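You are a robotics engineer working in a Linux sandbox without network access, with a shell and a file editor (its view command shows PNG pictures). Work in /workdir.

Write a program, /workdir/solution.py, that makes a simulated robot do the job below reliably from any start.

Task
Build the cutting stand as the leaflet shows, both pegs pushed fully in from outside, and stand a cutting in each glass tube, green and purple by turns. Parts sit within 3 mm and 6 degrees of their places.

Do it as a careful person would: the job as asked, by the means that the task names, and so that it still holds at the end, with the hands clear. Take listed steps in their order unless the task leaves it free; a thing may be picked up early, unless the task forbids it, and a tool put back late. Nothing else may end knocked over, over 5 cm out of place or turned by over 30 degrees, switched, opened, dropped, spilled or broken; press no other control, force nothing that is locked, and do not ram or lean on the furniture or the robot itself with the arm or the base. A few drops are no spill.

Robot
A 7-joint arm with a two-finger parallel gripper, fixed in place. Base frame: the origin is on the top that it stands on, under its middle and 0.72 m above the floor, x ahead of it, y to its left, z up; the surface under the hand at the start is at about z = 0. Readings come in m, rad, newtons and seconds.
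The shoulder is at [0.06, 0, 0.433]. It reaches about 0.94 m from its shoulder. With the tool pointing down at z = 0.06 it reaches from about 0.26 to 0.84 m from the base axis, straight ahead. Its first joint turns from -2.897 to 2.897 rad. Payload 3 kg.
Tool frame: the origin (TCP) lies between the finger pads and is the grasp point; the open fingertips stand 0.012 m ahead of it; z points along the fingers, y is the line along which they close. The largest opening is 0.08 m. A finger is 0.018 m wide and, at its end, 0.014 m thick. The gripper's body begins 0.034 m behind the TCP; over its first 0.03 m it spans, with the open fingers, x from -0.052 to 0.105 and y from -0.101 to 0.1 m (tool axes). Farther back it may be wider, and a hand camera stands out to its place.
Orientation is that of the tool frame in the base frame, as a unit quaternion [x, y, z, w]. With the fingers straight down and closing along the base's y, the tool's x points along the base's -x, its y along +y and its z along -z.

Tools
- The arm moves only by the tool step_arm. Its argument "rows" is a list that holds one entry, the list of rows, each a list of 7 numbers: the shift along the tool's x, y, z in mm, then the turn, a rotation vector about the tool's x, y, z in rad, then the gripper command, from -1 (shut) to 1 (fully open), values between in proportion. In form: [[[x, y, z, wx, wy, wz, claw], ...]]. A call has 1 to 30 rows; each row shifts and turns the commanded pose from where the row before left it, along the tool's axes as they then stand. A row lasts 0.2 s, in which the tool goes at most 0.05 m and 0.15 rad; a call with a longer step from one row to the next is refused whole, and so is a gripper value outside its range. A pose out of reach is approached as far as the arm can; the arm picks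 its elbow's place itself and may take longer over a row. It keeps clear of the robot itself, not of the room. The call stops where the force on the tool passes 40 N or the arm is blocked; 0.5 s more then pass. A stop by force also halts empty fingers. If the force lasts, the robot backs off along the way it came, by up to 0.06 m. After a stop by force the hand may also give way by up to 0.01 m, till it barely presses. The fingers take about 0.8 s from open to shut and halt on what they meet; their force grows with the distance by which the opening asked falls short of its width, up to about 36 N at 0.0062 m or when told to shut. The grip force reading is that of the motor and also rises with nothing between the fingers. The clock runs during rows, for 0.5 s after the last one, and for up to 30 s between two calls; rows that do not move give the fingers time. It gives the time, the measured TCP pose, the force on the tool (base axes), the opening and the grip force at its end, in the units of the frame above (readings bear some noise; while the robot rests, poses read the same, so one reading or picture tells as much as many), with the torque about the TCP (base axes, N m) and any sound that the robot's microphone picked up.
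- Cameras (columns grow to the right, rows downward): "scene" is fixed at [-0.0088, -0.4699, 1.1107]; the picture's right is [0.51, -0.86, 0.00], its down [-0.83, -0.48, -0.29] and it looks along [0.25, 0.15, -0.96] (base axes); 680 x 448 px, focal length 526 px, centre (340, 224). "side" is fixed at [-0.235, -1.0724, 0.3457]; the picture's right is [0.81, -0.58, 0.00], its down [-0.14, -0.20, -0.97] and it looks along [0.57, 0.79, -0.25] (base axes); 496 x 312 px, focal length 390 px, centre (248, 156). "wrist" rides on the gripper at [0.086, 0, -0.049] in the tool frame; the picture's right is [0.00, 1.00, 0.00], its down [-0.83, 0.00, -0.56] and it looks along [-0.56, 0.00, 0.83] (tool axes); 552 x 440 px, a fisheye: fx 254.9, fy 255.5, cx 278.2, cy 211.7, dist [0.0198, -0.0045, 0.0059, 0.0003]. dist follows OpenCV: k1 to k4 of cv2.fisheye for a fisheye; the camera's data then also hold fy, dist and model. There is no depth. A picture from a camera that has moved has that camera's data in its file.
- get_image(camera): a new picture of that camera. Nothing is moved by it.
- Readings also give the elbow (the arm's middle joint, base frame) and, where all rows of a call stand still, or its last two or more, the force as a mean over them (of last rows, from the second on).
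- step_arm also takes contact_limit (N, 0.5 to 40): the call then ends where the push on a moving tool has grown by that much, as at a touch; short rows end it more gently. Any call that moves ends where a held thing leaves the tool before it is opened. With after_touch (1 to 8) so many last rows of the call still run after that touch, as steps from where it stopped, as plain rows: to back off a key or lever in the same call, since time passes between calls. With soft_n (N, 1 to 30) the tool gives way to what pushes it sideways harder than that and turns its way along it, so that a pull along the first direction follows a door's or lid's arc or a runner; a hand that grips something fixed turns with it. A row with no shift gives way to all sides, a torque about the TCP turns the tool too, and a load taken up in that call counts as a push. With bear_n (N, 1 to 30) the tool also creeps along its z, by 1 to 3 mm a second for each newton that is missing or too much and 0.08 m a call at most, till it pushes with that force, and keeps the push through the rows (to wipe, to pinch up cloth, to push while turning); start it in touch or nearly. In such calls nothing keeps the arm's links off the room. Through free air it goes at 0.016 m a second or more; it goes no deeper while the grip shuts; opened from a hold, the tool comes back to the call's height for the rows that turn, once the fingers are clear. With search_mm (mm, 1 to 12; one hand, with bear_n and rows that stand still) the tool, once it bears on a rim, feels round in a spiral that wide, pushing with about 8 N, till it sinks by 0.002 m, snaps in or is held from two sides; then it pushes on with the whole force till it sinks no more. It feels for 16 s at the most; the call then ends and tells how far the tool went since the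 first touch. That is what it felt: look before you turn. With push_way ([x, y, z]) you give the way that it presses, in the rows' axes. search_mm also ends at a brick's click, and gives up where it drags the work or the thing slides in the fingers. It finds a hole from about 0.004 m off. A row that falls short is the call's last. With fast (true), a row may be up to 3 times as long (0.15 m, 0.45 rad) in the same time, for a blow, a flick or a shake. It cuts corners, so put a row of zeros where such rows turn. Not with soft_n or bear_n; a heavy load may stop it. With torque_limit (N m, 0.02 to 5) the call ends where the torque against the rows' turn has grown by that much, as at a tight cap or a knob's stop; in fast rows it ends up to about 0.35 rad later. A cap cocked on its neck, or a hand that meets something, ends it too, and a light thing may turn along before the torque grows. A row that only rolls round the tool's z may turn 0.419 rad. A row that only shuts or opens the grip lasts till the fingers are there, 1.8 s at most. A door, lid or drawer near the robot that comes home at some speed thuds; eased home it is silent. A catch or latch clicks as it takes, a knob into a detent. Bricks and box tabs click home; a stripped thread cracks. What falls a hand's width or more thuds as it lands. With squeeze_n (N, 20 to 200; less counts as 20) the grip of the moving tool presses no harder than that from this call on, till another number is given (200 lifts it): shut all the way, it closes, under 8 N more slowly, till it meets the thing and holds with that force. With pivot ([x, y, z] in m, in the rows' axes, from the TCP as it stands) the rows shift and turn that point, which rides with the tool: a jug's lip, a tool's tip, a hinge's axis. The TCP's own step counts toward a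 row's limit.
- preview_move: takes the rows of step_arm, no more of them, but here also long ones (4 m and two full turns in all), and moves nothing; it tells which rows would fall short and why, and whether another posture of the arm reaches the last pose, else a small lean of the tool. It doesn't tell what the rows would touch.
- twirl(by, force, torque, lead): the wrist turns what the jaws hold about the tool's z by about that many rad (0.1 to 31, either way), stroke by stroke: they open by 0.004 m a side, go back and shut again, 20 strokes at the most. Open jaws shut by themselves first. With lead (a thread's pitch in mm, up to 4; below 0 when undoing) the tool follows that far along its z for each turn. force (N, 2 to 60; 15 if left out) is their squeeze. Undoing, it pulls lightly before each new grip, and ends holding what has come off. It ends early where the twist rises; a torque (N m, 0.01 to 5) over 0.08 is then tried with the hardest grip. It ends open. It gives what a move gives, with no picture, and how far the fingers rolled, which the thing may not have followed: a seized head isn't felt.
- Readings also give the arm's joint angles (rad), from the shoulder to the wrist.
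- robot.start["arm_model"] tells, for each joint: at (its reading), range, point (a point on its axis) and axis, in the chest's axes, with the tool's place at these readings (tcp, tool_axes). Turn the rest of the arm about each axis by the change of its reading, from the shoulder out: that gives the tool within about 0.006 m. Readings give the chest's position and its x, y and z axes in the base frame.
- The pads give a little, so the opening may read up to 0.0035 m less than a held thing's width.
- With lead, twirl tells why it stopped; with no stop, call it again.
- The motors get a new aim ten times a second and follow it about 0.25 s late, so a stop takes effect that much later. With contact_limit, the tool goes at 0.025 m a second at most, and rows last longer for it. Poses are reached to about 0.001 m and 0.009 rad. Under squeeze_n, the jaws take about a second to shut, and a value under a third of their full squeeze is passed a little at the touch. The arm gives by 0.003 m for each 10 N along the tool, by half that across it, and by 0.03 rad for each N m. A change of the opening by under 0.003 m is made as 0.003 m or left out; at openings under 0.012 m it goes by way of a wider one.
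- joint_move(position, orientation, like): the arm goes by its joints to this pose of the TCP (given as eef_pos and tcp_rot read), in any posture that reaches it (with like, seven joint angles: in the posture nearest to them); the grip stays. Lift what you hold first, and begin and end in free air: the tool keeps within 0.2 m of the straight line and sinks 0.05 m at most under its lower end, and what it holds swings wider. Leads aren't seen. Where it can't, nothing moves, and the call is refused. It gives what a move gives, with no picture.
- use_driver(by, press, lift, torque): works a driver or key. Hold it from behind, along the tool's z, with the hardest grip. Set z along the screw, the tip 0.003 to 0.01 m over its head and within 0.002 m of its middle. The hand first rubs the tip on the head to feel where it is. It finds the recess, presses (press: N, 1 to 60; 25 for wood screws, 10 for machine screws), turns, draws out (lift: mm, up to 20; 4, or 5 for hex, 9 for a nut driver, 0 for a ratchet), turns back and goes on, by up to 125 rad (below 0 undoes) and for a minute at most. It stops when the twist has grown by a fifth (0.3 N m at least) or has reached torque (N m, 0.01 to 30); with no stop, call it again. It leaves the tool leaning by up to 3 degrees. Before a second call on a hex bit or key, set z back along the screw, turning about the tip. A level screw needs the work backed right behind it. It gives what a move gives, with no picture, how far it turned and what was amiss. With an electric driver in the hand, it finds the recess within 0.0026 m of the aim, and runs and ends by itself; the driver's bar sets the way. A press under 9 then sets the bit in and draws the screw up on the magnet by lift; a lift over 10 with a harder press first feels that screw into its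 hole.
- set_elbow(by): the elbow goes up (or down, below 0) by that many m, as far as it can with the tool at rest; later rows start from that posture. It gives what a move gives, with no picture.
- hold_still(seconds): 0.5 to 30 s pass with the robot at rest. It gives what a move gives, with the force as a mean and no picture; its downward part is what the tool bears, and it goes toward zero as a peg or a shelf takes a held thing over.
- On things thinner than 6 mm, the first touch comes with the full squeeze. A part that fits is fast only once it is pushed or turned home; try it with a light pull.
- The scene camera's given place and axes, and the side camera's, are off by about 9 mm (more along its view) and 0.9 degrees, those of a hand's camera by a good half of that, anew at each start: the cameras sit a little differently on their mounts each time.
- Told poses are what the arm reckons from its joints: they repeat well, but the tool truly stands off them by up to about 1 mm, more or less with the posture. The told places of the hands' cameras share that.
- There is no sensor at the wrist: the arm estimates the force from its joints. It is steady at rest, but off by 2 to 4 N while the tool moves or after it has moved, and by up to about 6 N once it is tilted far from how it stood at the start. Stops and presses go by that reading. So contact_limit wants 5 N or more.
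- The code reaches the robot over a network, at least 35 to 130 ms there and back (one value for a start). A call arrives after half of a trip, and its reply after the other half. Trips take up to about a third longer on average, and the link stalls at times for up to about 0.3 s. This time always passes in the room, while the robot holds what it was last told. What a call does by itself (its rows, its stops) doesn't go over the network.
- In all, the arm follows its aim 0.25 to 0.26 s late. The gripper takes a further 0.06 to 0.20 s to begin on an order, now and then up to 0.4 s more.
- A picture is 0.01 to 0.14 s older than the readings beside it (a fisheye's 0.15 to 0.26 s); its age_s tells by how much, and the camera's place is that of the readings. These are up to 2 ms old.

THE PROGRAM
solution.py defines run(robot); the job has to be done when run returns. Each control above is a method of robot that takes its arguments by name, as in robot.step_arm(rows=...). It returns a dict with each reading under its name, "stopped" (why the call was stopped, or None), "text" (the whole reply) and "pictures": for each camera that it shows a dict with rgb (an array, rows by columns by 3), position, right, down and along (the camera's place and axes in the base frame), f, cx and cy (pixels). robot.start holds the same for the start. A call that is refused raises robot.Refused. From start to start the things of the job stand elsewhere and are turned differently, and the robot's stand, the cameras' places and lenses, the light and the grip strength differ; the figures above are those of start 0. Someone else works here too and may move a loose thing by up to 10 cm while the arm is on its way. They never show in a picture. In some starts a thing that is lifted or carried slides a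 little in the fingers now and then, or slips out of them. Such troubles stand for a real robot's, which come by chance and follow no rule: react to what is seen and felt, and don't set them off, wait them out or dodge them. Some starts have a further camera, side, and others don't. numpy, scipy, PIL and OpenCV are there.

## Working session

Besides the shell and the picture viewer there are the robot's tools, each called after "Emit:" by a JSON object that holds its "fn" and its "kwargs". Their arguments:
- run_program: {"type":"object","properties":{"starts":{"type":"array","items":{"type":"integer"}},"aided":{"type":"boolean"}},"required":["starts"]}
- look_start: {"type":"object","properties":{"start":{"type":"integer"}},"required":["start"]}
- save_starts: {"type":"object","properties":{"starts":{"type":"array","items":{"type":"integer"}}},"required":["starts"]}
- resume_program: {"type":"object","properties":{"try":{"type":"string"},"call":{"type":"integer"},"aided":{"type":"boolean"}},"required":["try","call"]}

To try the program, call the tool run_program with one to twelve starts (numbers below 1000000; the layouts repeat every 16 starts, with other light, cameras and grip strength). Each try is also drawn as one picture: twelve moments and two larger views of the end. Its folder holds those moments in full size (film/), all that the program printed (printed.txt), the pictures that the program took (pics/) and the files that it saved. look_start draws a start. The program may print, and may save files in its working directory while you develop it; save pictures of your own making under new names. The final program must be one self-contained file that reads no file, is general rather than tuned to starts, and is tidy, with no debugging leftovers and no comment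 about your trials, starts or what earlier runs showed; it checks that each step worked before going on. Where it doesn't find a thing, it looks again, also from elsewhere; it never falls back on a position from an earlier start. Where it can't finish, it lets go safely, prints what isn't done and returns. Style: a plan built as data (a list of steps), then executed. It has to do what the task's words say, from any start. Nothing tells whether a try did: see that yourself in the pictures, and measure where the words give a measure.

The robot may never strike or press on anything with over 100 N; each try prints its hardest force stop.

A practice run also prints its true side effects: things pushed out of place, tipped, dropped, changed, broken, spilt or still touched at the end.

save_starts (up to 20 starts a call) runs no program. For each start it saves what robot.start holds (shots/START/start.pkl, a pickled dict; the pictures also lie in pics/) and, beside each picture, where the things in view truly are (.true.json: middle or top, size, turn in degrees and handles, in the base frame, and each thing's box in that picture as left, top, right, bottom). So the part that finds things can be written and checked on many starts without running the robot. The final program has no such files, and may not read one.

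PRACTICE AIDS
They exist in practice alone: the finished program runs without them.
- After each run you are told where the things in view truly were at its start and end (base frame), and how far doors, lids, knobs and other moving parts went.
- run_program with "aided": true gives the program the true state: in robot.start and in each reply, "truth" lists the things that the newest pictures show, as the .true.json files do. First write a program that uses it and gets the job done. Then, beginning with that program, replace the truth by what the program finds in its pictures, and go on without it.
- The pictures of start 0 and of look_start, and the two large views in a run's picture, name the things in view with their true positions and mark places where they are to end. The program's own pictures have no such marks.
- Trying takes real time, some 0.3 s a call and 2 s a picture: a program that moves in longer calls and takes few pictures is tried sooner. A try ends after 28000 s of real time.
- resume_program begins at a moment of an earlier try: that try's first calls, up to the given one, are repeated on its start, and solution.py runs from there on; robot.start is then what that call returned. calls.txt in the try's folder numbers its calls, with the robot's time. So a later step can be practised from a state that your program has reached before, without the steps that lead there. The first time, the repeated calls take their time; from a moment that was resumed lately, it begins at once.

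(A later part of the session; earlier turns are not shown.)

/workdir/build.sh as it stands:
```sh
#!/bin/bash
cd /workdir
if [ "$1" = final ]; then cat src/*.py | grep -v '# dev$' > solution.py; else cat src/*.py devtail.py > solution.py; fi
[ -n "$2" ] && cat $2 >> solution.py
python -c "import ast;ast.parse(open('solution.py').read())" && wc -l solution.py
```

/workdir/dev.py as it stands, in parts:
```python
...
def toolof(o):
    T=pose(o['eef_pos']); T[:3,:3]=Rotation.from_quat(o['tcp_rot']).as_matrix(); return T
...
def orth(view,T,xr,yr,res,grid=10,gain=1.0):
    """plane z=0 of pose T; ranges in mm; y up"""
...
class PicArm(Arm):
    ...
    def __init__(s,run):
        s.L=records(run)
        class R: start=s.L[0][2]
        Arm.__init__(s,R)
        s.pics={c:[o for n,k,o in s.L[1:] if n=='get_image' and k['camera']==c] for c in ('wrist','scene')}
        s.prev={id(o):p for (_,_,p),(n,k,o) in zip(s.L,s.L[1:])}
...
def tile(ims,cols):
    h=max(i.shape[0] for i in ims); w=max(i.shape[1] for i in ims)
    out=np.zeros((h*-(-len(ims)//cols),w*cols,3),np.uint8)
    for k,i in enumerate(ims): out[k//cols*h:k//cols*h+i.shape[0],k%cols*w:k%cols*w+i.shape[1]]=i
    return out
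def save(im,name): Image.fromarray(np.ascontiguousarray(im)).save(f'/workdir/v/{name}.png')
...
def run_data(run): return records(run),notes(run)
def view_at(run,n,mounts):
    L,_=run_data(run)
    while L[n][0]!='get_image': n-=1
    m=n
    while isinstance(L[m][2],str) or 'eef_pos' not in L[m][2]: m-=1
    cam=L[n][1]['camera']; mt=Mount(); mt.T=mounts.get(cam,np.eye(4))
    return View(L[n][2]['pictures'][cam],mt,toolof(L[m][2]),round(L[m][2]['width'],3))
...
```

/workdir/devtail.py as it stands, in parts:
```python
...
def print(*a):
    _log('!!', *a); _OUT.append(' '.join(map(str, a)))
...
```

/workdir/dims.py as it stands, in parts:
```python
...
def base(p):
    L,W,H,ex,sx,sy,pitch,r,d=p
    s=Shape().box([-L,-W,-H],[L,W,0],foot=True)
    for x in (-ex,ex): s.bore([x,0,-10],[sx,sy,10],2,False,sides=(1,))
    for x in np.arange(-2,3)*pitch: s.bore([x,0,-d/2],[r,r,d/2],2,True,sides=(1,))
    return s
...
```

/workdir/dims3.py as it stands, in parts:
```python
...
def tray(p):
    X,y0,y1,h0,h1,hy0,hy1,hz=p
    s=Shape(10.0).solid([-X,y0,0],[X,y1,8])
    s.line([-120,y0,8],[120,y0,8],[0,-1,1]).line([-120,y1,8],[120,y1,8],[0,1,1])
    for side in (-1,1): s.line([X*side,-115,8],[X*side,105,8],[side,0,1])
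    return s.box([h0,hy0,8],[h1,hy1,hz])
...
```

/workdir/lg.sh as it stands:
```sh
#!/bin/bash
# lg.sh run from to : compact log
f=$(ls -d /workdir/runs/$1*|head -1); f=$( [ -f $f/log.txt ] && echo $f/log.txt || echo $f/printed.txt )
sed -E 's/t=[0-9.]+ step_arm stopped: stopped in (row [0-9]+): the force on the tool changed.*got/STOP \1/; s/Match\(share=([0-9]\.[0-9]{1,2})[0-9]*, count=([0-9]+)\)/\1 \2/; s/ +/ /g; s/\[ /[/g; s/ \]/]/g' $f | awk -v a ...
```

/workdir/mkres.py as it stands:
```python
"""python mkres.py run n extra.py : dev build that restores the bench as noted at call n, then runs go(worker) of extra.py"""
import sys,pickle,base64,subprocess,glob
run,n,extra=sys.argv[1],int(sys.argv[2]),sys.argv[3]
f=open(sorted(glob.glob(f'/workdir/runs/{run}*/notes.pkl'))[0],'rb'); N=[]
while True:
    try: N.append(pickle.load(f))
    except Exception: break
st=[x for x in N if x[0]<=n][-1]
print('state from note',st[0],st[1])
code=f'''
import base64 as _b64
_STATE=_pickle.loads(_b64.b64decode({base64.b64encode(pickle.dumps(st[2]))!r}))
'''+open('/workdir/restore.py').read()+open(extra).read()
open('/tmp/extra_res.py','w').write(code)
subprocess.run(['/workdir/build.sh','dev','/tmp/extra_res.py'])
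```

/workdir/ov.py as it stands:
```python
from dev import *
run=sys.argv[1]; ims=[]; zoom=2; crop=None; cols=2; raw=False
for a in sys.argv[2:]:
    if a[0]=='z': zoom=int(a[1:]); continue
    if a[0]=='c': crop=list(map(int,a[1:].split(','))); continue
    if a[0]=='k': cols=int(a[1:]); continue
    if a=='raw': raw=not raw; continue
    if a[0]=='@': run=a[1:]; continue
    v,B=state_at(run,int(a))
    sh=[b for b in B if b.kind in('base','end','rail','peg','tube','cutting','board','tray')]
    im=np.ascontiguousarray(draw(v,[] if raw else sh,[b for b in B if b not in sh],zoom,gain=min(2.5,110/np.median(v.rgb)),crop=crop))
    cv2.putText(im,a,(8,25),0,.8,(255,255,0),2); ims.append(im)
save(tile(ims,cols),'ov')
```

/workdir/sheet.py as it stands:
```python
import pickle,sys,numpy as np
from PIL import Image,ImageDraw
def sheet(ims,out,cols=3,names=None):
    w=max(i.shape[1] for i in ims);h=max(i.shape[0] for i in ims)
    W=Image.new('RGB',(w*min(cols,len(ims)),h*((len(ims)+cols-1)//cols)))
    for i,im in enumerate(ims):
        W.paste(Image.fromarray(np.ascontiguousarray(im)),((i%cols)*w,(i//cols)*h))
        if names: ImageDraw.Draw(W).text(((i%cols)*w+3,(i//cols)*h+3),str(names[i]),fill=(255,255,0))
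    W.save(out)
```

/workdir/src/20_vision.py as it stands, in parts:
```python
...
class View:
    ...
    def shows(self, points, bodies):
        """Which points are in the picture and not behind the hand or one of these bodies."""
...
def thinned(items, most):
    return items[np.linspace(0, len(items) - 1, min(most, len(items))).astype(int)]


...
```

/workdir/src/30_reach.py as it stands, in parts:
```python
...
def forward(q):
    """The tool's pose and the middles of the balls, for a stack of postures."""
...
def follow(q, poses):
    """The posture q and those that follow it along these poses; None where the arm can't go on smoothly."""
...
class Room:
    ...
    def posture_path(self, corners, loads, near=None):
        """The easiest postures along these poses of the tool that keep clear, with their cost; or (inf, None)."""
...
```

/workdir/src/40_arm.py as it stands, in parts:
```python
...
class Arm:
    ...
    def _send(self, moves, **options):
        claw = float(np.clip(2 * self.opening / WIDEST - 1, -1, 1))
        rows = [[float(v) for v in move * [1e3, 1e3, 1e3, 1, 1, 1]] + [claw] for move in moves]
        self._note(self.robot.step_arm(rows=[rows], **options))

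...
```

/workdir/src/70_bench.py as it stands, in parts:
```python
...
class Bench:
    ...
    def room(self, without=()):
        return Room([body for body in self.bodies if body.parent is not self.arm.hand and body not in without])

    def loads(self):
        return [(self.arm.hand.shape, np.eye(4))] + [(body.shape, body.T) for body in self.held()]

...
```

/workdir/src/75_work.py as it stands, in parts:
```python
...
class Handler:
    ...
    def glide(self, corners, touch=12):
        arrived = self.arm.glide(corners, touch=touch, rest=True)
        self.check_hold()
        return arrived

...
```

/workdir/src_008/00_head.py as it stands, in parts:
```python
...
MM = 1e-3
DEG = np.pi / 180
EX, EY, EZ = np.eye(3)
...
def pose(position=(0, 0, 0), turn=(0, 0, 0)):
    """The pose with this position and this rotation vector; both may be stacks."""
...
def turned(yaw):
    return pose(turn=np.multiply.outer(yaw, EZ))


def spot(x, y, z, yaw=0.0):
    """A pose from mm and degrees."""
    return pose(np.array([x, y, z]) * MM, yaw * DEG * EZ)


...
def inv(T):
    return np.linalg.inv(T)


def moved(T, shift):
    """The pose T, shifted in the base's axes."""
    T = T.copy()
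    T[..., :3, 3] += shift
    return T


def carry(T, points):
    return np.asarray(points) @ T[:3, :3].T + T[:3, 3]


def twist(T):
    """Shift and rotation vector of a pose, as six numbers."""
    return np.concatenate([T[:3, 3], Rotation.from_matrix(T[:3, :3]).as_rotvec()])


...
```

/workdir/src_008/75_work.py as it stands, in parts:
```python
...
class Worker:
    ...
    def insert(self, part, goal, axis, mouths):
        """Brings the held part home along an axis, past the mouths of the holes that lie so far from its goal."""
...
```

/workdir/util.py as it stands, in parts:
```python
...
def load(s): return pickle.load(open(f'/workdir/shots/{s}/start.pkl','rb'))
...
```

```bash
cd /workdir && cat > t23.py <<'E'
from dev import *
run=sys.argv[1]; a,b=int(sys.argv[2]),int(sys.argv[3])
L,N=run_data(run)
B=[x for x in N if x[0]<=a][-1][2]; base=[W for n,k,c,W,T,p in B['bodies'] if n=='base'][0]
T=None
for n in range(1,b+1):
    name,kw,o=L[n]
    if isinstance(o,str) or 'eef_pos' not in o: continue
    new=toolof(o)
    if name=='step_arm' and n>=a:
        C=T.copy()
        for r in kw['rows'][0]: C=C@pose(np.array(r[:3])*MM,r[3:6])
        d=lambda X,Y:(base[:3,:3].T@(Y[:3,3]-X[:3,3])*1e3).round(2)
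        w=lambda X,Y:(base[:3,:3].T@Rotation.from_matrix(Y[:3,:3]@X[:3,:3].T).as_rotvec()/DEG).round(2)
        aim=[x for x in N if x[0]>=n][0][2]['aim']
        print(n,len(kw['rows'][0]),kw.get('contact_limit'),'asked',d(T,C),w(T,C),'went',d(T,new),w(T,new),'T-aim',d(aim,new),w(aim,new),'STOP' if o['stopped'] else '')
    T=new
E
python t23.py 013_start9 39 135; python - <<'E'
import sys; sys.path.insert(0,'/workdir')
from dev import *
L,N=run_data('013_start9'); print(L[66][2]['text']); print(L[69][2]['text'])
E
```

```text
39 3 10 asked [-0.05  0.48 -0.41] [-0.23 -0.11 -0.  ] went [-0.14  0.97 -1.4 ] [0. 0. 0.] T-aim [-0.33  0.32 26.45] [0.37 0.03 0.16] 
40 5 10 asked [ -0.02   0.18 -27.  ] [ 0. -0. -0.] went [  0.11   0.34 -26.8 ] [-0.61 -0.16 -0.08] T-aim [-0.22  0.66 -0.35] [-0.24 -0.13  0.09] 
42 4 7 asked [ -0.05   0.31 -10.57] [-0.07 -0.05  0.02] went [  0.19  -0.07 -10.2 ] [0. 0. 0.] T-aim [0.05 0.23 0.02] [-0.17 -0.08  0.07] 
44 3 10 asked [ 0.22 -0.06 -3.43] [0.04 0.09 0.06] went [-0.3  -0.34 -3.8 ] [0. 0. 0.] T-aim [-0.47 -0.05 -0.35] [-0.22 -0.17  0.01] 
46 4 7 asked [ -0.19  -0.33 -10.6 ] [ 0.04 -0.09 -0.05] went [ 0.44  0.07 -8.1 ] [ 0.11 -0.02  0.  ] T-aim [0.19 0.3  0.11] [-0.14 -0.1   0.06] STOP
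47 1 None asked [0. 0. 0.] [0. 0. 0.] went [-0.12 -0.07  0.  ] [0. 0. 0.] T-aim [0.07 0.24 0.11] [-0.14 -0.1   0.06] 
49 3 None asked [0. 0. 0.] [0. 0. 0.] went [0. 0. 0.] [ 0.02  0.11 -0.02] T-aim [ -0.02 -15.27 -57.85] [-0.12  0.01  0.05] 
50 8 10 asked [ 0.09 15.63 57.93] [-0. -0.  0.] went [ 0.04 16.11 57.37] [0. 0. 0.] T-aim [ 0.01  0.84 -0.47] [-0.12  0.01  0.05] 
54 1 None asked [0. 0. 0.] [0. 0. 0.] went [ 0.22  0.04 -0.1 ] [0.03 0.1  0.04] T-aim [ 0.04  0.84 -0.27] [ 0.03  0.18 -0.04] 
56 9 10 asked [  9.03  41.76 -42.21] [-0.03 -0.01  0.16] went [  8.97  41.16 -42.07] [-0.02 -0.06 -0.15] T-aim [-0.11  0.26 -0.13] [ 0.05  0.13 -0.36] 
57 3 None asked [0. 0. 0.] [0. 0. 0.] went [-0.12 -0.07  0.  ] [-0.01 -0.02  0.36] T-aim [-0.24  0.19 -0.13] [0.04 0.11 0.01] 
58 5 10 asked [ 0.05  0.02 26.  ] [-0. -0.  0.] went [ 0.12  0.11 25.3 ] [0. 0. 0.] T-aim [-64.04 197.96 -20.68] [ -0.08   0.19 -12.35] 
59 7 10 asked [ 0.09  0.04 50.  ] [-0. -0.  0.] went [ 0.43  0.48 50.4 ] [0. 0. 0.] T-aim [-63.61 198.44  29.72] [ -0.08   0.19 -12.35] 
61 1 None asked [0. 0. 0.] [0. 0. 0.] went [-0.16  0.15  0.2 ] [0. 0. 0.] T-aim [0.27 0.14 0.64] [ 0.11 -0.08  0.  ] 
63 3 10 asked [-0.02  0.09 -0.13] [-0.14  0.02  0.07] went [-0.05  0.53 -1.3 ] [0. 0. 0.] T-aim [ 0.25  0.71 26.47] [ 0.24 -0.09 -0.07] 
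64 5 10 asked [  0.03  -0.01 -27.  ] [-0. -0. -0.] went [  0.01  -0.36 -26.8 ] [-0.15  0.02 -0.01] T-aim [ 0.26  0.35 -0.33] [ 0.1  -0.07 -0.08] 
66 4 7 asked [  0.13   1.03 -10.85] [-0.18 -0.11 -0.21] went [ 0.43  1.12 -4.3 ] [ 0.25 -0.08  0.11] T-aim [0.59 0.41 0.09] [ 0.52 -0.04  0.23] STOP
67 1 None asked [0. 0. 0.] [0. 0. 0.] went [-0.03 -0.1   0.  ] [0. 0. 0.] T-aim [0.56 0.31 0.09] [ 0.52 -0.04  0.23] 
69 3 10 asked [-0.19 -0.48  4.38] [ 0.1  -0.01  0.05] went [-0.    0.01  4.2 ] [0. 0. 0.] T-aim [ 0.75  0.76 -0.09] [ 0.42 -0.03  0.18] 
71 3 10 asked [ 0.09  0.05 -0.27] [-0.03  0.05 -0.02] went [0. 0. 0.] [0. 0. 0.] T-aim [0.66 0.71 0.18] [ 0.45 -0.08  0.2 ] 
73 3 10 asked [-0.03 -0.03  0.08] [ 0.01 -0.    0.02] went [0. 0. 0.] [ 0.01  0.04 -0.1 ] T-aim [0.69 0.74 0.1 ] [ 0.44 -0.04  0.08] 
75 4 7 asked [ -0.01   0.03 -10.54] [ 0.01 -0.02 -0.  ] went [ 0.28  0.23 -4.5 ] [-0.01 -0.04  0.1 ] T-aim [0.99 0.97 0.02] [ 0.42 -0.06  0.18] STOP
76 1 None asked [0. 0. 0.] [0. 0. 0.] went [-0.12 -0.07  0.  ] [0. 0. 0.] T-aim [0.86 0.9  0.02] [ 0.42 -0.06  0.18] 
78 3 10 asked [ 0.72 -0.37  4.65] [ 0.16 -0.01  0.  ] went [ 0.25 -0.58  4.5 ] [0.3  0.32 0.03] T-aim [ 0.38  0.66 -0.14] [0.57 0.28 0.21] 
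80 3 10 asked [-0.2   0.01 -0.1 ] [-0.03 -0.03 -0.06] went [-0.   0.   0.1] [-0.01 -0.1  -0.04] T-aim [0.59 0.65 0.07] [0.58 0.2  0.23] 
82 3 10 asked [ 0.04  0.86 -0.31] [-1.86  0.03  0.01] went [-0.66  1.33 -0.  ] [-1.78 -0.16  0.08] T-aim [-0.12  1.12  0.39] [0.66 0.01 0.31] 
84 4 7 asked [ -0.18   0.14 -10.43] [-0.06  0.04 -0.  ] went [ 0.58 -0.17 -5.  ] [0. 0. 0.] T-aim [0.64 0.88 0.12] [ 0.73 -0.03  0.31] STOP
85 1 None asked [0. 0. 0.] [0. 0. 0.] went [-0.1   0.03 -0.  ] [0. 0. 0.] T-aim [0.54 0.91 0.12] [ 0.73 -0.03  0.31] 
87 3 10 asked [-1.02 -0.25  4.56] [ 0.12 -0.03  0.03] went [-1.32 -0.24  4.9 ] [0. 0. 0.] T-aim [0.24 0.87 0.45] [ 0.61 -0.01  0.28] 
89 3 10 asked [-0.22 -0.02  0.05] [-0.08  0.04 -0.02] went [ 0.1  -0.03 -0.1 ] [0. 0. 0.] T-aim [0.55 0.85 0.3 ] [ 0.68 -0.05  0.3 ] 
91 3 10 asked [ 0.02  0.09 -0.13] [ 0.   -0.01  0.  ] went [0. 0. 0.] [0. 0. 0.] T-aim [0.53 0.76 0.43] [ 0.68 -0.03  0.3 ] 
93 4 7 asked [ -0.01   0.04 -10.5 ] [ 0.02 -0.01  0.  ] went [ -0.11   0.33 -10.3 ] [-0.12 -0.09 -0.04] T-aim [0.44 1.17 0.63] [ 0.54 -0.11  0.26] 
95 3 10 asked [ 0.96  0.59 -3.43] [ 0.08  0.04 -0.18] went [ 0.91  0.25 -3.1 ] [ 0.29  0.26 -0.12] T-aim [0.39 0.87 0.97] [0.76 0.11 0.32] 
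97 3 10 asked [-0.08  0.79  0.02] [-0.08 -0.07 -0.08] went [-0.47  0.55 -0.9 ] [-0.02 -0.15  0.06] T-aim [0.   0.63 0.05] [0.83 0.03 0.47] 
99 3 10 asked [-0.19  0.54  0.01] [ 0.05 -0.01 -0.19] went [ 0.43  1.13 -0.1 ] [-0.28  0.15 -0.59] T-aim [ 0.62  1.21 -0.05] [0.49 0.19 0.07] 
101 4 7 asked [  0.15   0.75 -10.52] [ 0.02  0.04 -0.18] went [-0.08 -0.3  -8.4 ] [ 0.51 -0.01  0.15] T-aim [ 0.35  0.24 -0.03] [0.99 0.14 0.4 ] STOP
102 1 None asked [0. 0. 0.] [0. 0. 0.] went [-0.   0.   0.1] [0. 0. 0.] T-aim [0.35 0.24 0.07] [0.99 0.14 0.4 ] 
104 3 None asked [0. 0. 0.] [0. 0. 0.] went [ 0.  -0.  -0.1] [0. 0. 0.] T-aim [  0.33  42.62 -42.5 ] [0.99 0.14 0.4 ] 
105 7 10 asked [  0.42 -43.11  41.73] [-0. -0.  0.] went [  0.31 -42.9   41.57] [0. 0. 0.] T-aim [ 0.64 -0.28 -0.93] [0.99 0.14 0.4 ] 
109 3 None asked [0. 0. 0.] [0. 0. 0.] went [ 0.07 -0.12  0.  ] [-0.11  0.03  0.  ] T-aim [-0.34  0.07 -0.52] [ 0.03  0.2  -0.23] 
111 8 10 asked [  6.37  29.11 -51.9 ] [-0.1  -0.08 -0.01] went [  7.03  29.01 -51.45] [0. 0. 0.] T-aim [ 0.26 -0.03 -0.08] [ 0.13  0.28 -0.21] 
112 3 None asked [0. 0. 0.] [0. 0. 0.] went [0. 0. 0.] [0. 0. 0.] T-aim [ 0.26 -0.03 -0.08] [ 0.13  0.28 -0.21] 
113 4 10 asked [ 0.06 -0.01 12.  ] [ 0.  0. -0.] went [ 0.25  0.16 11.7 ] [0. 0. 0.] T-aim [-258.62  154.14 -123.9 ] [  -0.17   -0.27 -101.96] 
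114 13 10 asked [  0.63  -0.08 130.  ] [ 0.  0. -0.] went [ -0.74   0.53 129.5 ] [0. 0. 0.] T-aim [-259.36  154.67    5.6 ] [  -0.17   -0.27 -101.96] 
117 1 None asked [0. 0. 0.] [0. 0. 0.] went [1.22 0.27 0.7 ] [ 0.04 -0.11 -0.11] T-aim [0.26 0.4  0.26] [ 0.24 -0.08 -0.04] 
119 5 10 asked [ 1.75 -0.73  0.36] [0.35 9.28 0.03] went [ 1.19 -1.28  0.4 ] [-0.11  9.22 -0.07] T-aim [-0.31 -0.11 23.29] [-0.23 -0.14 -0.1 ] 
120 4 10 asked [  0.07  -0.13 -23.  ] [0. 0. 0.] went [ -0.3    0.36 -23.6 ] [0. 0. 0.] T-aim [-0.62  0.25 -0.31] [-0.23 -0.14 -0.1 ] 
122 4 7 asked [ -0.95  -0.28 -10.88] [ 0.05 -0.02 -0.18] went [-0.22 -0.05 -4.8 ] [0. 0. 0.] T-aim [ 0.14  0.44 -0.07] [-0.27 -0.11  0.08] STOP
123 1 None asked [0. 0. 0.] [0. 0. 0.] went [-0.07  0.12  0.5 ] [0. 0. 0.] T-aim [0.07 0.56 0.43] [-0.27 -0.11  0.08] 
125 3 10 asked [0.28 0.18 4.61] [-0.07  0.09  0.07] went [-0.3  -0.32  4.  ] [0. 0. 0.] T-aim [-0.52  0.08 -0.17] [-0.2  -0.21  0.01] 
127 4 7 asked [ -0.38  -0.19 -10.44] [-0.    0.05 -0.  ] went [-0.3   0.39 -4.3 ] [0. 0. 0.] T-aim [-0.41  0.62 -0.03] [-0.19 -0.26  0.01] STOP
128 1 None asked [0. 0. 0.] [0. 0. 0.] went [-0.03 -0.1   0.  ] [0. 0. 0.] T-aim [-0.44  0.52 -0.03] [-0.19 -0.26  0.01] 
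130 3 10 asked [0.68 0.04 4.13] [ 0.04 -0.15  0.06] went [0.54 0.06 4.1 ] [0. 0. 0.] T-aim [-0.6   0.56 -0.06] [-0.23 -0.11 -0.05] 
132 4 7 asked [ -0.08   0.03 -10.26] [-0.01  0.06 -0.09] went [-0.47 -0.18 -4.5 ] [ 0.09  0.06 -0.03] T-aim [-0.98  0.29 -0.14] [-0.14 -0.1   0.01] STOP
133 1 None asked [0. 0. 0.] [0. 0. 0.] went [0.22 0.04 0.2 ] [-0.09 -0.06  0.03] T-aim [-0.76  0.34  0.06] [-0.23 -0.17  0.04] 
135 3 10 asked [-0.78  0.09  4.43] [ 0.04 -0.09  0.08] went [-0.59  0.49  4.8 ] [0. 0. 0.] T-aim [-0.58  0.75  0.42] [-0.27 -0.07 -0.03] 
time_s: 130.7
eef_pos: [0.3699, 0.2543, 0.1262]
tcp_rot: [0.914, 0.131, -0.381, 0.053]
force: [-1.4, -0.9, -1.1]
ft_torque: [0.15, -0.2, 0.19]
width: 0.012
grasp_force: 23.2
joint angles: [0.545, 0.59, 0.047, 2.131, 0.209, 1.192, -2.988]
elbow: [0.267, 0.13, 0.65]
joints allow a turn about the tool's z of: [5.585, -1.571]
chest position: [0.0, -0.0, 0.4329]
chest axes: [[1.0, 0.0, 0.0], [0.0, 1.0, 0.0], [0.0, 0.0, 1.0]]
stopped in row 3: the force on the tool changed by as much as was asked; the commanded pose now lies on the row's line, as far along as the tool got
time_s: 133.1
eef_pos: [0.37, 0.2543, 0.1304]
tcp_rot: [0.914, 0.131, -0.381, 0.053]
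force: [-2.2, 0.4, -3.3]
mean force: [-2.03, 0.25, -3.33]
ft_torque: [-0.04, -0.13, 0.21]
width: 0.012
grasp_force: 23.3
joint angles: [0.545, 0.578, 0.047, 2.135, 0.209, 1.199, -2.986]
elbow: [0.265, 0.1281, 0.6531]
joints allow a turn about the tool's z of: [5.585, -1.571]
chest position: [0.0, -0.0, 0.4329]
chest axes: [[1.0, 0.0, 0.0], [0.0, 1.0, 0.0], [0.0, 0.0, 1.0]]
```

```bash
cd /workdir && python ov.py 013_start9 z2 k2 124 raw 124 && ./lg.sh 013_start9 165 330 | grep -E 'inside' | cut -c1-60 | tr '\n' ';'
```

```text
[170] inside [6.03 2.28 5.72 2.81] [-2.1 -1.7 -0.9];[179] inside [6.02 2.73 5.65 3.31] [-3.8 -0.5 -0.1];[188] inside [5.85 2.76 5.68 3.47] [-2.9 -1.1 -0.9];[197] inside [6.1 3.3 5.91 3.87] [-2.9 -1.4 -0.7];[206] inside [5.59 3.12 5.47 3.63] [-2.3 -1.2 0.1];[215] inside [5.45 3.28 5.48 3.84] [-2.7 -0.5 -0.4];[224] inside [5.53 3.51 5.49 3.94] [-3.1 -0.9 -1.4];[233] inside [5.27 3.89 5.51 4.37] [-2.8 -0.3 -0.9];[242] inside [5.27 4.28 5.67 4.51] [-3.3 -0.6 -0.5];[251] inside [4.74 4.39 5.48 4.96] [-3. -1.7 -0.2];[258] inside [4.85 0.8 5.57 0.77] [-2. -0.6 -1.8];[267] inside [4.75 0.29 5.65 1.12] [-2.7 0.3 -0.2];[276] inside [4.37 1.05 5.29 1.18] [-3. -1.3 -1.5];[285] inside [4.12 0.8 5.42 1.35] [-1.8 -0.8 -0.8];[294] inside [3.95 1.17 5.25 1.28] [-2.4 0. -0.2];[303] inside [5.35 1.54 5.5 1.59] [-1.8 -0.7 -0.7];[312] inside [5.12 1.49 5.43 1.84] [-1.5 -1.1 -2.2];[321] inside [5.36 2.11 6.2 2.22] [-2.2 -2.4 -0.2];
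```

View /workdir/v/ov.png

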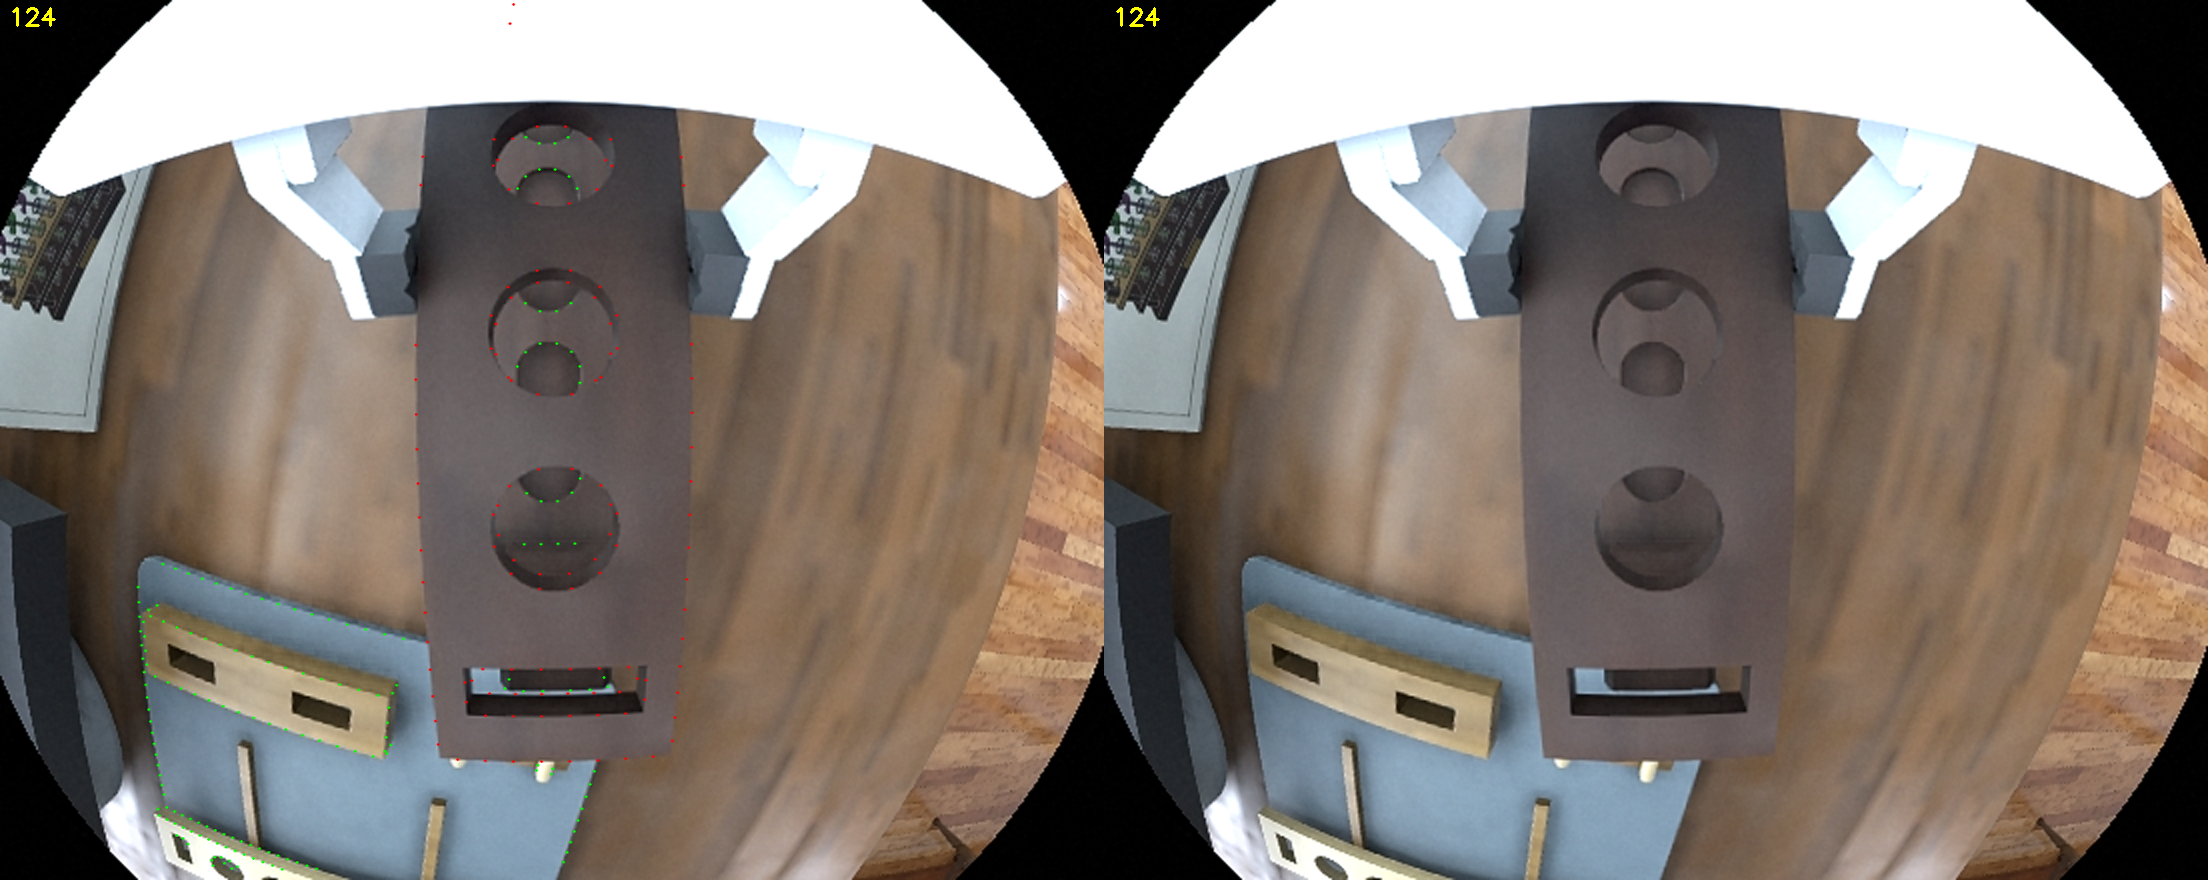

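```bash
cd /workdir && cat > x2.py <<'E'
def go(w):
    arm, b = w.arm, w.bench
    rng = np.random.default_rng(1)
    TIP = np.array([0, 0, 0.1])
    res = []
    def send(poses, **kw):
        poses = np.array(poses); arm._send([twist(m) for m in inv(poses[:-1]) @ poses[1:]] + [np.zeros(6)] * 2, **kw)
    for pos, tilt, yaw in (((0.37, 0.25, 0.2), 45, 105), ((0.5, -0.1, 0.2), 0, 40), ((0.33, 0.48, 0.2), -25, 105)):
        T0 = pose(pos) @ turned(yaw * DEG) @ pose(turn=(180 + tilt) * DEG * EY)
        best = min((b.room().posture_path([T0 @ turned(k)], b.loads()) + (T0 @ turned(k),) for k in (0, np.pi)), key=lambda e: e[0])
        T0 = best[2]; b.go(best[1][0]); arm.glide([T0], rest=True)
        tipl = carry(inv(T0), T0[:3, 3] - 0.1 * EZ)
        err = lambda T, G: (carry(T, tipl) - carry(G, tipl)) / MM
        for trial in range(5):
            for M in range(4):
                G = T0 @ pose(rng.normal(size=3) * 1.5 * MM, rng.normal(size=3) * 0.3 * DEG)
                def approach(A):
                    q = arm.q
                    if M == 0: return [A, G]
                    if M == 1: return [A, moved(G, 0.006 * EZ), moved(G, 0.003 * EZ), G]
                    down = follow(q, [moved(forward(q)[0], -0.02 * EZ)])[-1] - q
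                    D = lambda dq: inv(forward(q)[0]) @ forward(q + dq)[0]
                    H = np.array([1, 1, 1, 1, 2, 2, 2]) * np.where(down > 0, 1, -1)
                    if M == 2: return [A, moved(G, 0.003 * EZ) @ D(-0.004 * H), moved(G, 0.003 * EZ) @ D(-0.004 * H), moved(G, 0.002 * EZ), G]
                    W = np.array([1, 0, -1, 0, 2, 0, 2])
                    return [A] + [moved(G, 0.001 * (6 - k) * EZ) @ D(0.005 * W * (-0.72) ** k) for k in range(7)] + [G]
                send([arm.T, moved(G, -0.004 * EZ) @ pose(rng.normal(size=3) * 0.6 * MM, rng.normal(size=3) * 0.2 * DEG)])
                out = []
                for it in range(3):
                    send(approach(arm.T), contact_limit=10)
                    out.append(err(arm.T, G))
                send([G, moved(G, -0.005 * EZ)], contact_limit=7)
                out.append(err(arm.T, moved(G, -0.005 * EZ)))
                res.append((tilt, M, np.array(out)))
    _pickle.dump(res, open('res.pkl', 'wb'))
E
python mkres.py 013_start9 27 x2.py
```

```text
2296 solution.py
state from note 27 take
```

Emit:
{"fn": "resume_program", "kwargs": {"try": "013_start9", "call": 27}}

```text
start 9: the program ran to its end; ended at 530 s after 309 calls; force stops 0; side effects: none; picture: runs/014_start9/film.png
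truly, at the start (base frame, m): cutting stand base middle [0.339, 0.368, 0.011], turned 106.0 degrees; stand end middle [0.2, 0.138, 0.067], turned 94.0 degrees; cross peg middle [0.396, 0.149, 0.015], turned -57.0 degrees; stand end middle [0.279, 0.143, 0.067], turned 94.0 degrees; cross peg middle [0.351, 0.147, 0.015], turned -57.0 degrees; lower rail middle [0.29, 0.054, 0.02], turned -176.0 degrees; top rail middle [0.296, -0.033, 0.02], turned -176.0 degrees; glass tube middle [0.335, 0.59, 0.066], turned 90.0 degrees; mint cutting middle [0.22, 0.553, 0.011], turned 76.0 degrees; glass tube middle [0.335, 0.64, 0.066], turned 90.0 degrees; inch plant cutting middle [0.221, 0.738, 0.086], turned 91.0 degrees; glass tube middle [0.335, 0.69, 0.066], turned 90.0 degrees; mint cutting middle [0.132, 0.661, 0.013], turned 131.0 degrees; glass tube middle [0.335, 0.74, 0.066], turned 90.0 degrees; inch plant cutting middle [0.267, 0.789, 0.039], turned -163.0 degrees; glass tube middle [0.335, 0.79, 0.066], turned 90.0 degrees
truly, at the end (base frame, m): cutting stand base middle [0.339, 0.368, 0.011], turned 106.0 degrees; stand end middle [0.2, 0.138, 0.067], turned 94.0 degrees; cross peg middle [0.396, 0.149, 0.015], turned -57.0 degrees; stand end middle [0.279, 0.143, 0.067], turned 94.0 degrees; cross peg middle [0.351, 0.147, 0.015], turned -57.0 degrees; lower rail middle [0.29, 0.054, 0.02], turned -176.0 degrees; top rail middle [0.296, -0.033, 0.02], turned -176.0 degrees; glass tube middle [0.335, 0.59, 0.066], turned 90.0 degrees; mint cutting middle [0.22, 0.553, 0.011], turned 76.0 degrees; glass tube middle [0.335, 0.64, 0.066], turned 90.0 degrees; inch plant cutting middle [0.221, 0.738, 0.086], turned 91.0 degrees; glass tube middle [0.335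, 0.69, 0.066], turned 90.0 degrees; mint cutting middle [0.132, 0.661, 0.013], turned 131.0 degrees; glass tube middle [0.335, 0.74, 0.066], turned 90.0 degrees; inch plant cutting middle [0.267, 0.789, 0.039], turned -163.0 degrees; glass tube middle [0.335, 0.79, 0.066], turned 90.0 degrees
0 messages; last:  real 322
```

```bash
cd /workdir && python - <<'E'
import pickle,numpy as np
np.set_printoptions(precision=2,suppress=True,linewidth=200)
R=pickle.load(open('runs/014_start9/res.pkl','rb'))
for tilt in (45,0,-25):
  for M in range(4):
    A=np.array([r[2] for r in R if r[0]==tilt and r[1]==M])
    lat=np.linalg.norm(A[:,:,:2],axis=-1)
    print(tilt,M,'rms lateral by it',np.sqrt((lat**2).mean(0)),'change in plunge',np.sqrt(((A[:,3,:2]-A[:,2,:2])**2).sum(-1).mean()).round(2),'mean',(A[:,3,:2]-A[:,2,:2]).mean(0))
E
```

```text
45 0 rms lateral by it [0.37 0.66 0.82 0.84] change in plunge 0.28 mean [0.1  0.09]
45 1 rms lateral by it [0.58 0.48 0.77 0.77] change in plunge 0.42 mean [0.   0.06]
45 2 rms lateral by it [0.82 0.76 0.8  0.79] change in plunge 0.17 mean [-0.02  0.12]
45 3 rms lateral by it [0.5  0.42 0.54 0.38] change in plunge 0.3 mean [-0.04 -0.08]
0 0 rms lateral by it [0.43 0.49 0.71 0.68] change in plunge 0.29 mean [ 0.1 -0. ]
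0 1 rms lateral by it [0.63 0.83 0.53 0.48] change in plunge 0.37 mean [ 0.16 -0.02]
0 2 rms lateral by it [0.75 0.61 0.44 0.39] change in plunge 0.33 mean [-0.14 -0.01]
0 3 rms lateral by it [0.73 0.69 0.75 0.64] change in plunge 0.31 mean [-0.14  0.05]
-25 0 rms lateral by it [0.72 0.76 0.76 1.01] change in plunge 0.51 mean [0.16 0.12]
-25 1 rms lateral by it [0.91 0.51 0.83 0.75] change in plunge 0.44 mean [ 0.21 -0.08]
-25 2 rms lateral by it [0.61 0.47 0.62 0.68] change in plunge 0.32 mean [-0.09 -0.01]
-25 3 rms lateral by it [0.81 0.44 0.43 0.35] change in plunge 0.19 mean [-0.04  0.04]
```

```bash
cd /workdir && ./lg.sh 013_start7 90 175 | grep -v ' stand ' | cut -c1-90 | head -90
```

```text
[93] held 0.88 116 [-0.26 0.1 0.02 -0.09 0.28 0.06]
[96] held 0.91 116 [-0.26 0.1 0. -0.08 0.26 0.05]
[96] before 77.0 [0. 0.] [-0.03 0.24 -0.39 0.25]
 [97] STOP row 3 F=[-0.2, 1.3, -0.5]
[99] held 0.91 115 [-0.13 0.09 -0.43 -0.07 0.29 0.08]
[99] inside [6.33 0.45 5.87 0.67] [-0.1 1.3 -0.6]
[101] held 0.92 115 [-0.11 0.09 -0.44 -0.08 0.32 0.08]
[101] before 77.0 [0. 0.] [0.83 0.31 0.25 0.28]
 [102] STOP row 3 F=[0.0, 0.7, -1.7]
[104] held 0.89 114 [-0.02 0.09 -0.82 -0.09 0.43 0.08]
[104] inside [6.68 0.9 5.63 1.27] [0. 0.8 -1.9]
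[106] held 0.9 114 [-0.01 0.1 -0.81 -0.09 0.43 0.07]
[106] before 77.0 [1. 0.] [0.75 0.51 -0.31 0.38]
 [107] STOP row 3 F=[0.7, 1.2, 0.1]
[109] held 0.89 114 [0.04 0.09 -0.94 -0.07 0.52 0.1]
[109] inside [6.44 0.66 5.13 0.84] [0.7 1.1 -0.4]
[111] held 0.89 114 [0.06 0.09 -0.95 -0.08 0.52 0.09]
[111] before 77.0 [-1. 0.] [0.24 0.57 -1.29 0.42]
[113] held 0.88 108 [0.02 0.08 -0.91 -0.08 0.52 0.1]
[113] inside [0.41 0.54 -0.92 0.29] [0.5 0.7 -0.9]
[115] held 0.91 102 [0.08 0.1 -0.95 -0.09 0.47 0.1]
[115] before 42.0 [0. 0.] [0.79 0.7 -0.78 0.29]
[117] held 0.93 100 [0.09 0.1 -0.99 -0.09 0.47 0.1]
[117] inside [0.39 0.48 -1.03 0.1] [-0.2 1.4 -0.1]
[119] held 0.91 96 [0.12 0.11 -1.01 -0.09 0.54 0.12]
[119] before 4 [0. 0.] [1.27 0.31 -0.54 0.24]
 [120] STOP row 3 F=[0.2, 0.8, 0.6]
[122] held 0.83 95 [0.09 0.1 -0.96 -0.09 0.52 0.09]
[122] inside [3.61 0.57 1.48 0.49] [0.2 0.9 0.8]
[124] held 0.88 96 [0.42 0.11 -1.38 -0.2 -0.32 0.02]
[124] before 4 [0. 0.] [0.49 0.45 3.66 2.58]
[126] held 0.88 89 [0.68 0.07 -1.33 -0.3 -2.26 0.]
[126] before 4 [0. 0.] [-3.11 0.81 3.72 0.49]
 [127] STOP row 3 F=[-0.6, -0.7, 0.8]
[129] held 0.86 86 [0.98 0.05 -1.71 -0.43 -3.73 -0.06]
[129] inside [3.97 0.69 3.32 0.4] [-0.9 -1. 0.7]
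[131] held 0.86 89 [1.1 0.06 -1.83 -0.42 -3.6 -0.1]
[131] before 4 [1. 0.] [1.1 0.85 -0.07 1.08]
[133] held 0.84 89 [1.07 0.05 -1.81 -0.43 -3.63 -0.06]
[133] before 4 [1. 0.] [0.34 0.91 -1.25 1.64]
[135] held 0.88 89 [1.03 0.06 -1.76 -0.41 -3.65 -0.1]
[135] before 4 [1. 0.] [-0.4 0.29 -0.89 1.79]
 [136] STOP row 3 F=[-0.3, 0.3, 1.4]
[138] held 0.87 87 [1.05 0.06 -1.77 -0.46 -3.84 -0.07]
[138] inside [3.53 0.52 2.83 0.32] [-0.4 0.7 1.]
[140] held 0.78 89 [0.92 0.07 -1.58 -0.36 -4.24 -0.19]
[140] before 4 [-1. 0.] [-1.13 0.28 0.86 0.79]
 [141] STOP row 3 F=[0.2, 0.1, 0.5]
[143] held 0.84 87 [0.89 0.05 -1.75 -0.47 -4.22 -0.05]
[143] inside [4.37 0.79 0.32 0.94] [0.1 0. 0.5]
[145] held 0.89 86 [1.34 0.03 -2.2 -0.67 -5.11 -0.17]
[145] before 4 [0.5 0.87] [1.33 0.46 6.61 2.42]
[147] held 0.87 90 [1.74 0.04 -2.2 -0.41 -7.74 -0.23]
[147] before 4 [0.5 0.87] [-6.66 0.61 4.08 0.45]
 [148] STOP row 3 F=[0.5, 0.9, 0.4]
[150] held 0.85 90 [1.88 0.04 -2.35 -0.51 -8.06 -0.11]
[150] inside [5.17 0.48 2.12 0.41] [0.6 0.9 0.2]
[152] held 0.88 93 [2.13 0.01 -2.54 -0.54 -8.99 -0.14]
[152] before 4 [-0.5 -0.87] [-0.81 0.53 3.7 1.16]
[154] held 0.86 92 [2.03 0. -2.31 -0.52 -9.5 -0.2]
[154] before 4 [-0.5 -0.87] [-2.39 0.61 1.6 0.82]
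 [155] STOP row 3 F=[0.7, 1.3, 0.2]
[157] held 0.82 90 [1.96 0.01 -2.23 -0.57 -9.59 -0.13]
[157] inside [4.48 0.11 1.2 0.17] [0.6 1. 0.1]
[159] held 0.8 92 [1.96 0.03 -2.23 -0.5 -9.56 -0.18]
[159] before 4 [-0.5 0.87] [-0.15 0.16 0.68 0.9]
[161] held 0.81 92 [1.91 0.02 -2.2 -0.51 -9.66 -0.16]
[161] before 4 [-0.5 0.87] [-0.22 0.3 0.62 1.05]
[163] held 0.8 91 [1.9 0.01 -2.19 -0.51 -9.65 -0.16]
[163] before 4 [-0.5 0.87] [-0.21 0.23 0.5 1.11]
 [164] STOP row 3 F=[0.1, 0.8, 0.2]
[166] held 0.79 90 [1.97 0.04 -2.33 -0.55 -9.54 -0.13]
[166] inside [4.37 0.53 0.42 0.36] [0.1 0.6 -0.2]
[168] held 0.79 90 [1.9 0.03 -2.3 -0.57 -9.62 -0.14]
[168] before 4 [0.5 -0.87] [0.42 0.09 1.58 0.56]
 [169] STOP row 3 F=[0.8, 1.3, 0.1]
[171] held 0.81 88 [2.18 0.05 -2.72 -0.61 -9.23 -0.09]
[171] inside [4.22 0.15 1.03 0.42] [0.6 1. 0.2]
[173] held 0.84 90 [2.12 0.03 -2.67 -0.62 -9.43 -0.08]
[173] before 4 [2. 0.] [0.92 0.67 1.91 1.12]
[175] held 0.85 90 [2.11 0.03 -2.67 -0.62 -9.42 -0.08]
[175] before 4 [2. 0.] [0.66 0.71 1.69 0.9]
```

```bash
cd /workdir && ./lg.sh 013_start5 0 206 | awk '/step peg in its/ {f=1} f' | grep -v candidate | cut -c1-110 | head -70
```

```text
[155] === step peg in its end t 261.7 cpu 60
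[155] take peg True 1.4 [-17.28 0. 8.85 180. -15. 0.]
[160] recognise peg 0.94 29 [8.96 7.95 -0.1 -0.65 0.12 -3.7]
peg in its end: the peg has moved
[160] === step peg pressed fully in t 267.6 cpu 60
peg pressed fully in: there is no peg to press
[160] === step peg in its end t 267.6 cpu 60
[160] take peg True 1.7 [-17.28 0. 8.85 180. -15. 0.]
[163] recognise peg 0.95 35 [0.07 -0.35 0.25 -0.09 -0.03 1.11]
[165] width 0.013 squeeze 41.5 off [0.38 -0.29 0.08 -0.18 -0.12 0.01]
[172] held 0.71 26 [-0.26 0.11 -0.01 -0.02 0.12 0.05]
[172] stand 0.89 107 False [408.87 -316.48 21.35 0.03 -0.1 -1.47] lean 0.0
[175] held 0.69 24 [-0.32 0.06 -0.01 -0.03 0.12 0.09]
[175] stand 0.83 108 False [409.08 -316.76 21.28 -0. -0.12 -1.5] lean -0.0
[175] before 23.999999999999943 [0. 0.] [0.42 0.38]
[177] held 0.78 14 [-0.14 -0. 0.22 -0.02 0.11 0.02]
[177] stand 0.76 109 True [408.85 -316.78 21.93 -0.23 -0.01 -1.45] lean 3.4
[177] inside [5.05 0.54] [-2.4 -1.1 -2.3]
[179] held 0.71 18 [-0.14 0. 0.24 -0.02 0.11 0.01]
[179] stand 0.76 113 True [409.3 -316.89 21.18 0.05 0.47 -1.44] lean -2.3
[179] before 15 [0. 0.] [-2.03 0.4]
[181] held 0.79 11 [5.53 0.47 -2.74 0.03 -9.3 0.01]
[181] stand 0.72 116 True [410.65 -316.72 21.82 0.09 0.39 -1.46] lean 3.4
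[181] inside [3.89 3.05] [-4.5 0.7 -2.7]
[184] stand 0.83 152 False [410.47 -315.94 21.15 0.46 -0.03 -1.34] lean 0.0
[184] sight peg 0.92 24 [-9.59 -0.72 0.14 -2.3 3.7 0.06]
[184] === step peg pressed fully in t 302.4 cpu 64
[185] stand 0.83 153 False [410.58 -315.96 21.22 0.48 -0.09 -1.33] lean -0.0
[185] sight peg 0.95 27 [-11.15 -0.74 0.21 -1.94 0.05 0.05]
[185] peg out 11.154287391386823
[190] stand 0.81 110 False [410.49 -316.54 21.56 -0.04 -0.04 -1.33] lean 0.0
[194] stand 0.81 107 False [411.11 -316.82 21.41 -0.02 -0. -1.3] lean 0.0
[194] sight peg 0.0 0 [0. 0. 0. 0. 0. 0.]
[197] stand 0.88 324 False [410.95 -316.54 21.39 0.1 0.01 -1.23] lean -0.0
[197] sight peg 0.91 17 [0.04 -0.01 0.01 -1.65 0.06 0.25]
[197] peg out -0.03674286600435783
[197] === step peg in its end t 322.5 cpu 66
[197] take peg True 3.0 [-17. 0. 8.85 180. 15. 0.]
[200] recognise peg 0.42 29 [-0.53 -10.58 -0.04 -0.06 -0.18 -3.23]
peg in its end: the peg isn't where it was
[200] === step peg pressed fully in t 328.5 cpu 66
[206] search peg True [192.7 -330.5 14.2 -0.04 -1.8 155.66]
peg pressed fully in: there is no peg to press
[206] === step peg in its end t 337.1 cpu 68
[206] take peg True 4.7 [-17. 0. 8.85 180. 15. 0.]
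```

```bash
cd /workdir && ./lg.sh 013_start5 0 160 | grep -E 'take|recog' ; python - <<'E'
from dev import *
L,N=run_data('013_start5')
st=[x for x in N if x[0]<=27][-1][2]; tray=[W for n,k,c,W,T,p in st['bodies'] if n=='tray'][0]
ims=[]
for n in range(1,207):
    if L[n][0]=='get_image' and L[n][1]['camera']=='wrist':
        v=view_at('013_start5',n,st['mounts']); p=carry(tray,[-.09,-.09,.015])
        if v.shows(p[None],[]).all() and np.linalg.norm(v.eye-p)<0.33:
            im=np.ascontiguousarray(orth(v,tray@spot(0,0,15),(-150,-20),(-140,-30),.5,0,gain=110/np.median(v.rgb))); cv2.putText(im,str(n),(5,20),0,.7,(255,255,0),2); ims.append(im)
print(len(ims)); save(tile(list(thinned(np.array(ims),18)),6),'a')
E
```

```text
[26] take end True 0.1 [0. 0. 86. 180. 15. 90.]
[30] recognise end 0.90 70 [1.18 -0.09 -0.12 0.1 -0.23 0.94]
[50] take end True 0.4 [0. 0. 86. 180. 30. 90.]
[54] recognise end 0.92 66 [0.59 -1.9 -0.84 0.17 -0.1 0.31]
[73] take lower rail True 1.1 [16. 0. 6.03 180. -20. 0.]
[77] recognise lower rail 0.89 208 [-0.27 -0.15 -0.23 -0. 0.09 -0.02]
[112] take top rail True 0.6 [16. 0. 6.03 180. -20. 0.]
[116] recognise top rail 0.98 191 [-0.44 -0.03 -0.03 -0.12 0.13 -0.01]
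[127] take top rail True 3.1 [40. 0. 9.97 180. -10. 0.]
[130] recognise top rail 0.99 187 [-0.13 -0.59 0.24 -0.03 -0.01 -0.03]
[155] take peg True 1.4 [-17.28 0. 8.85 180. -15. 0.]
[160] recognise peg 0.94 29 [8.96 7.95 -0.1 -0.65 0.12 -3.7]
[160] take peg True 1.7 [-17.28 0. 8.85 180. -15. 0.]
24
```

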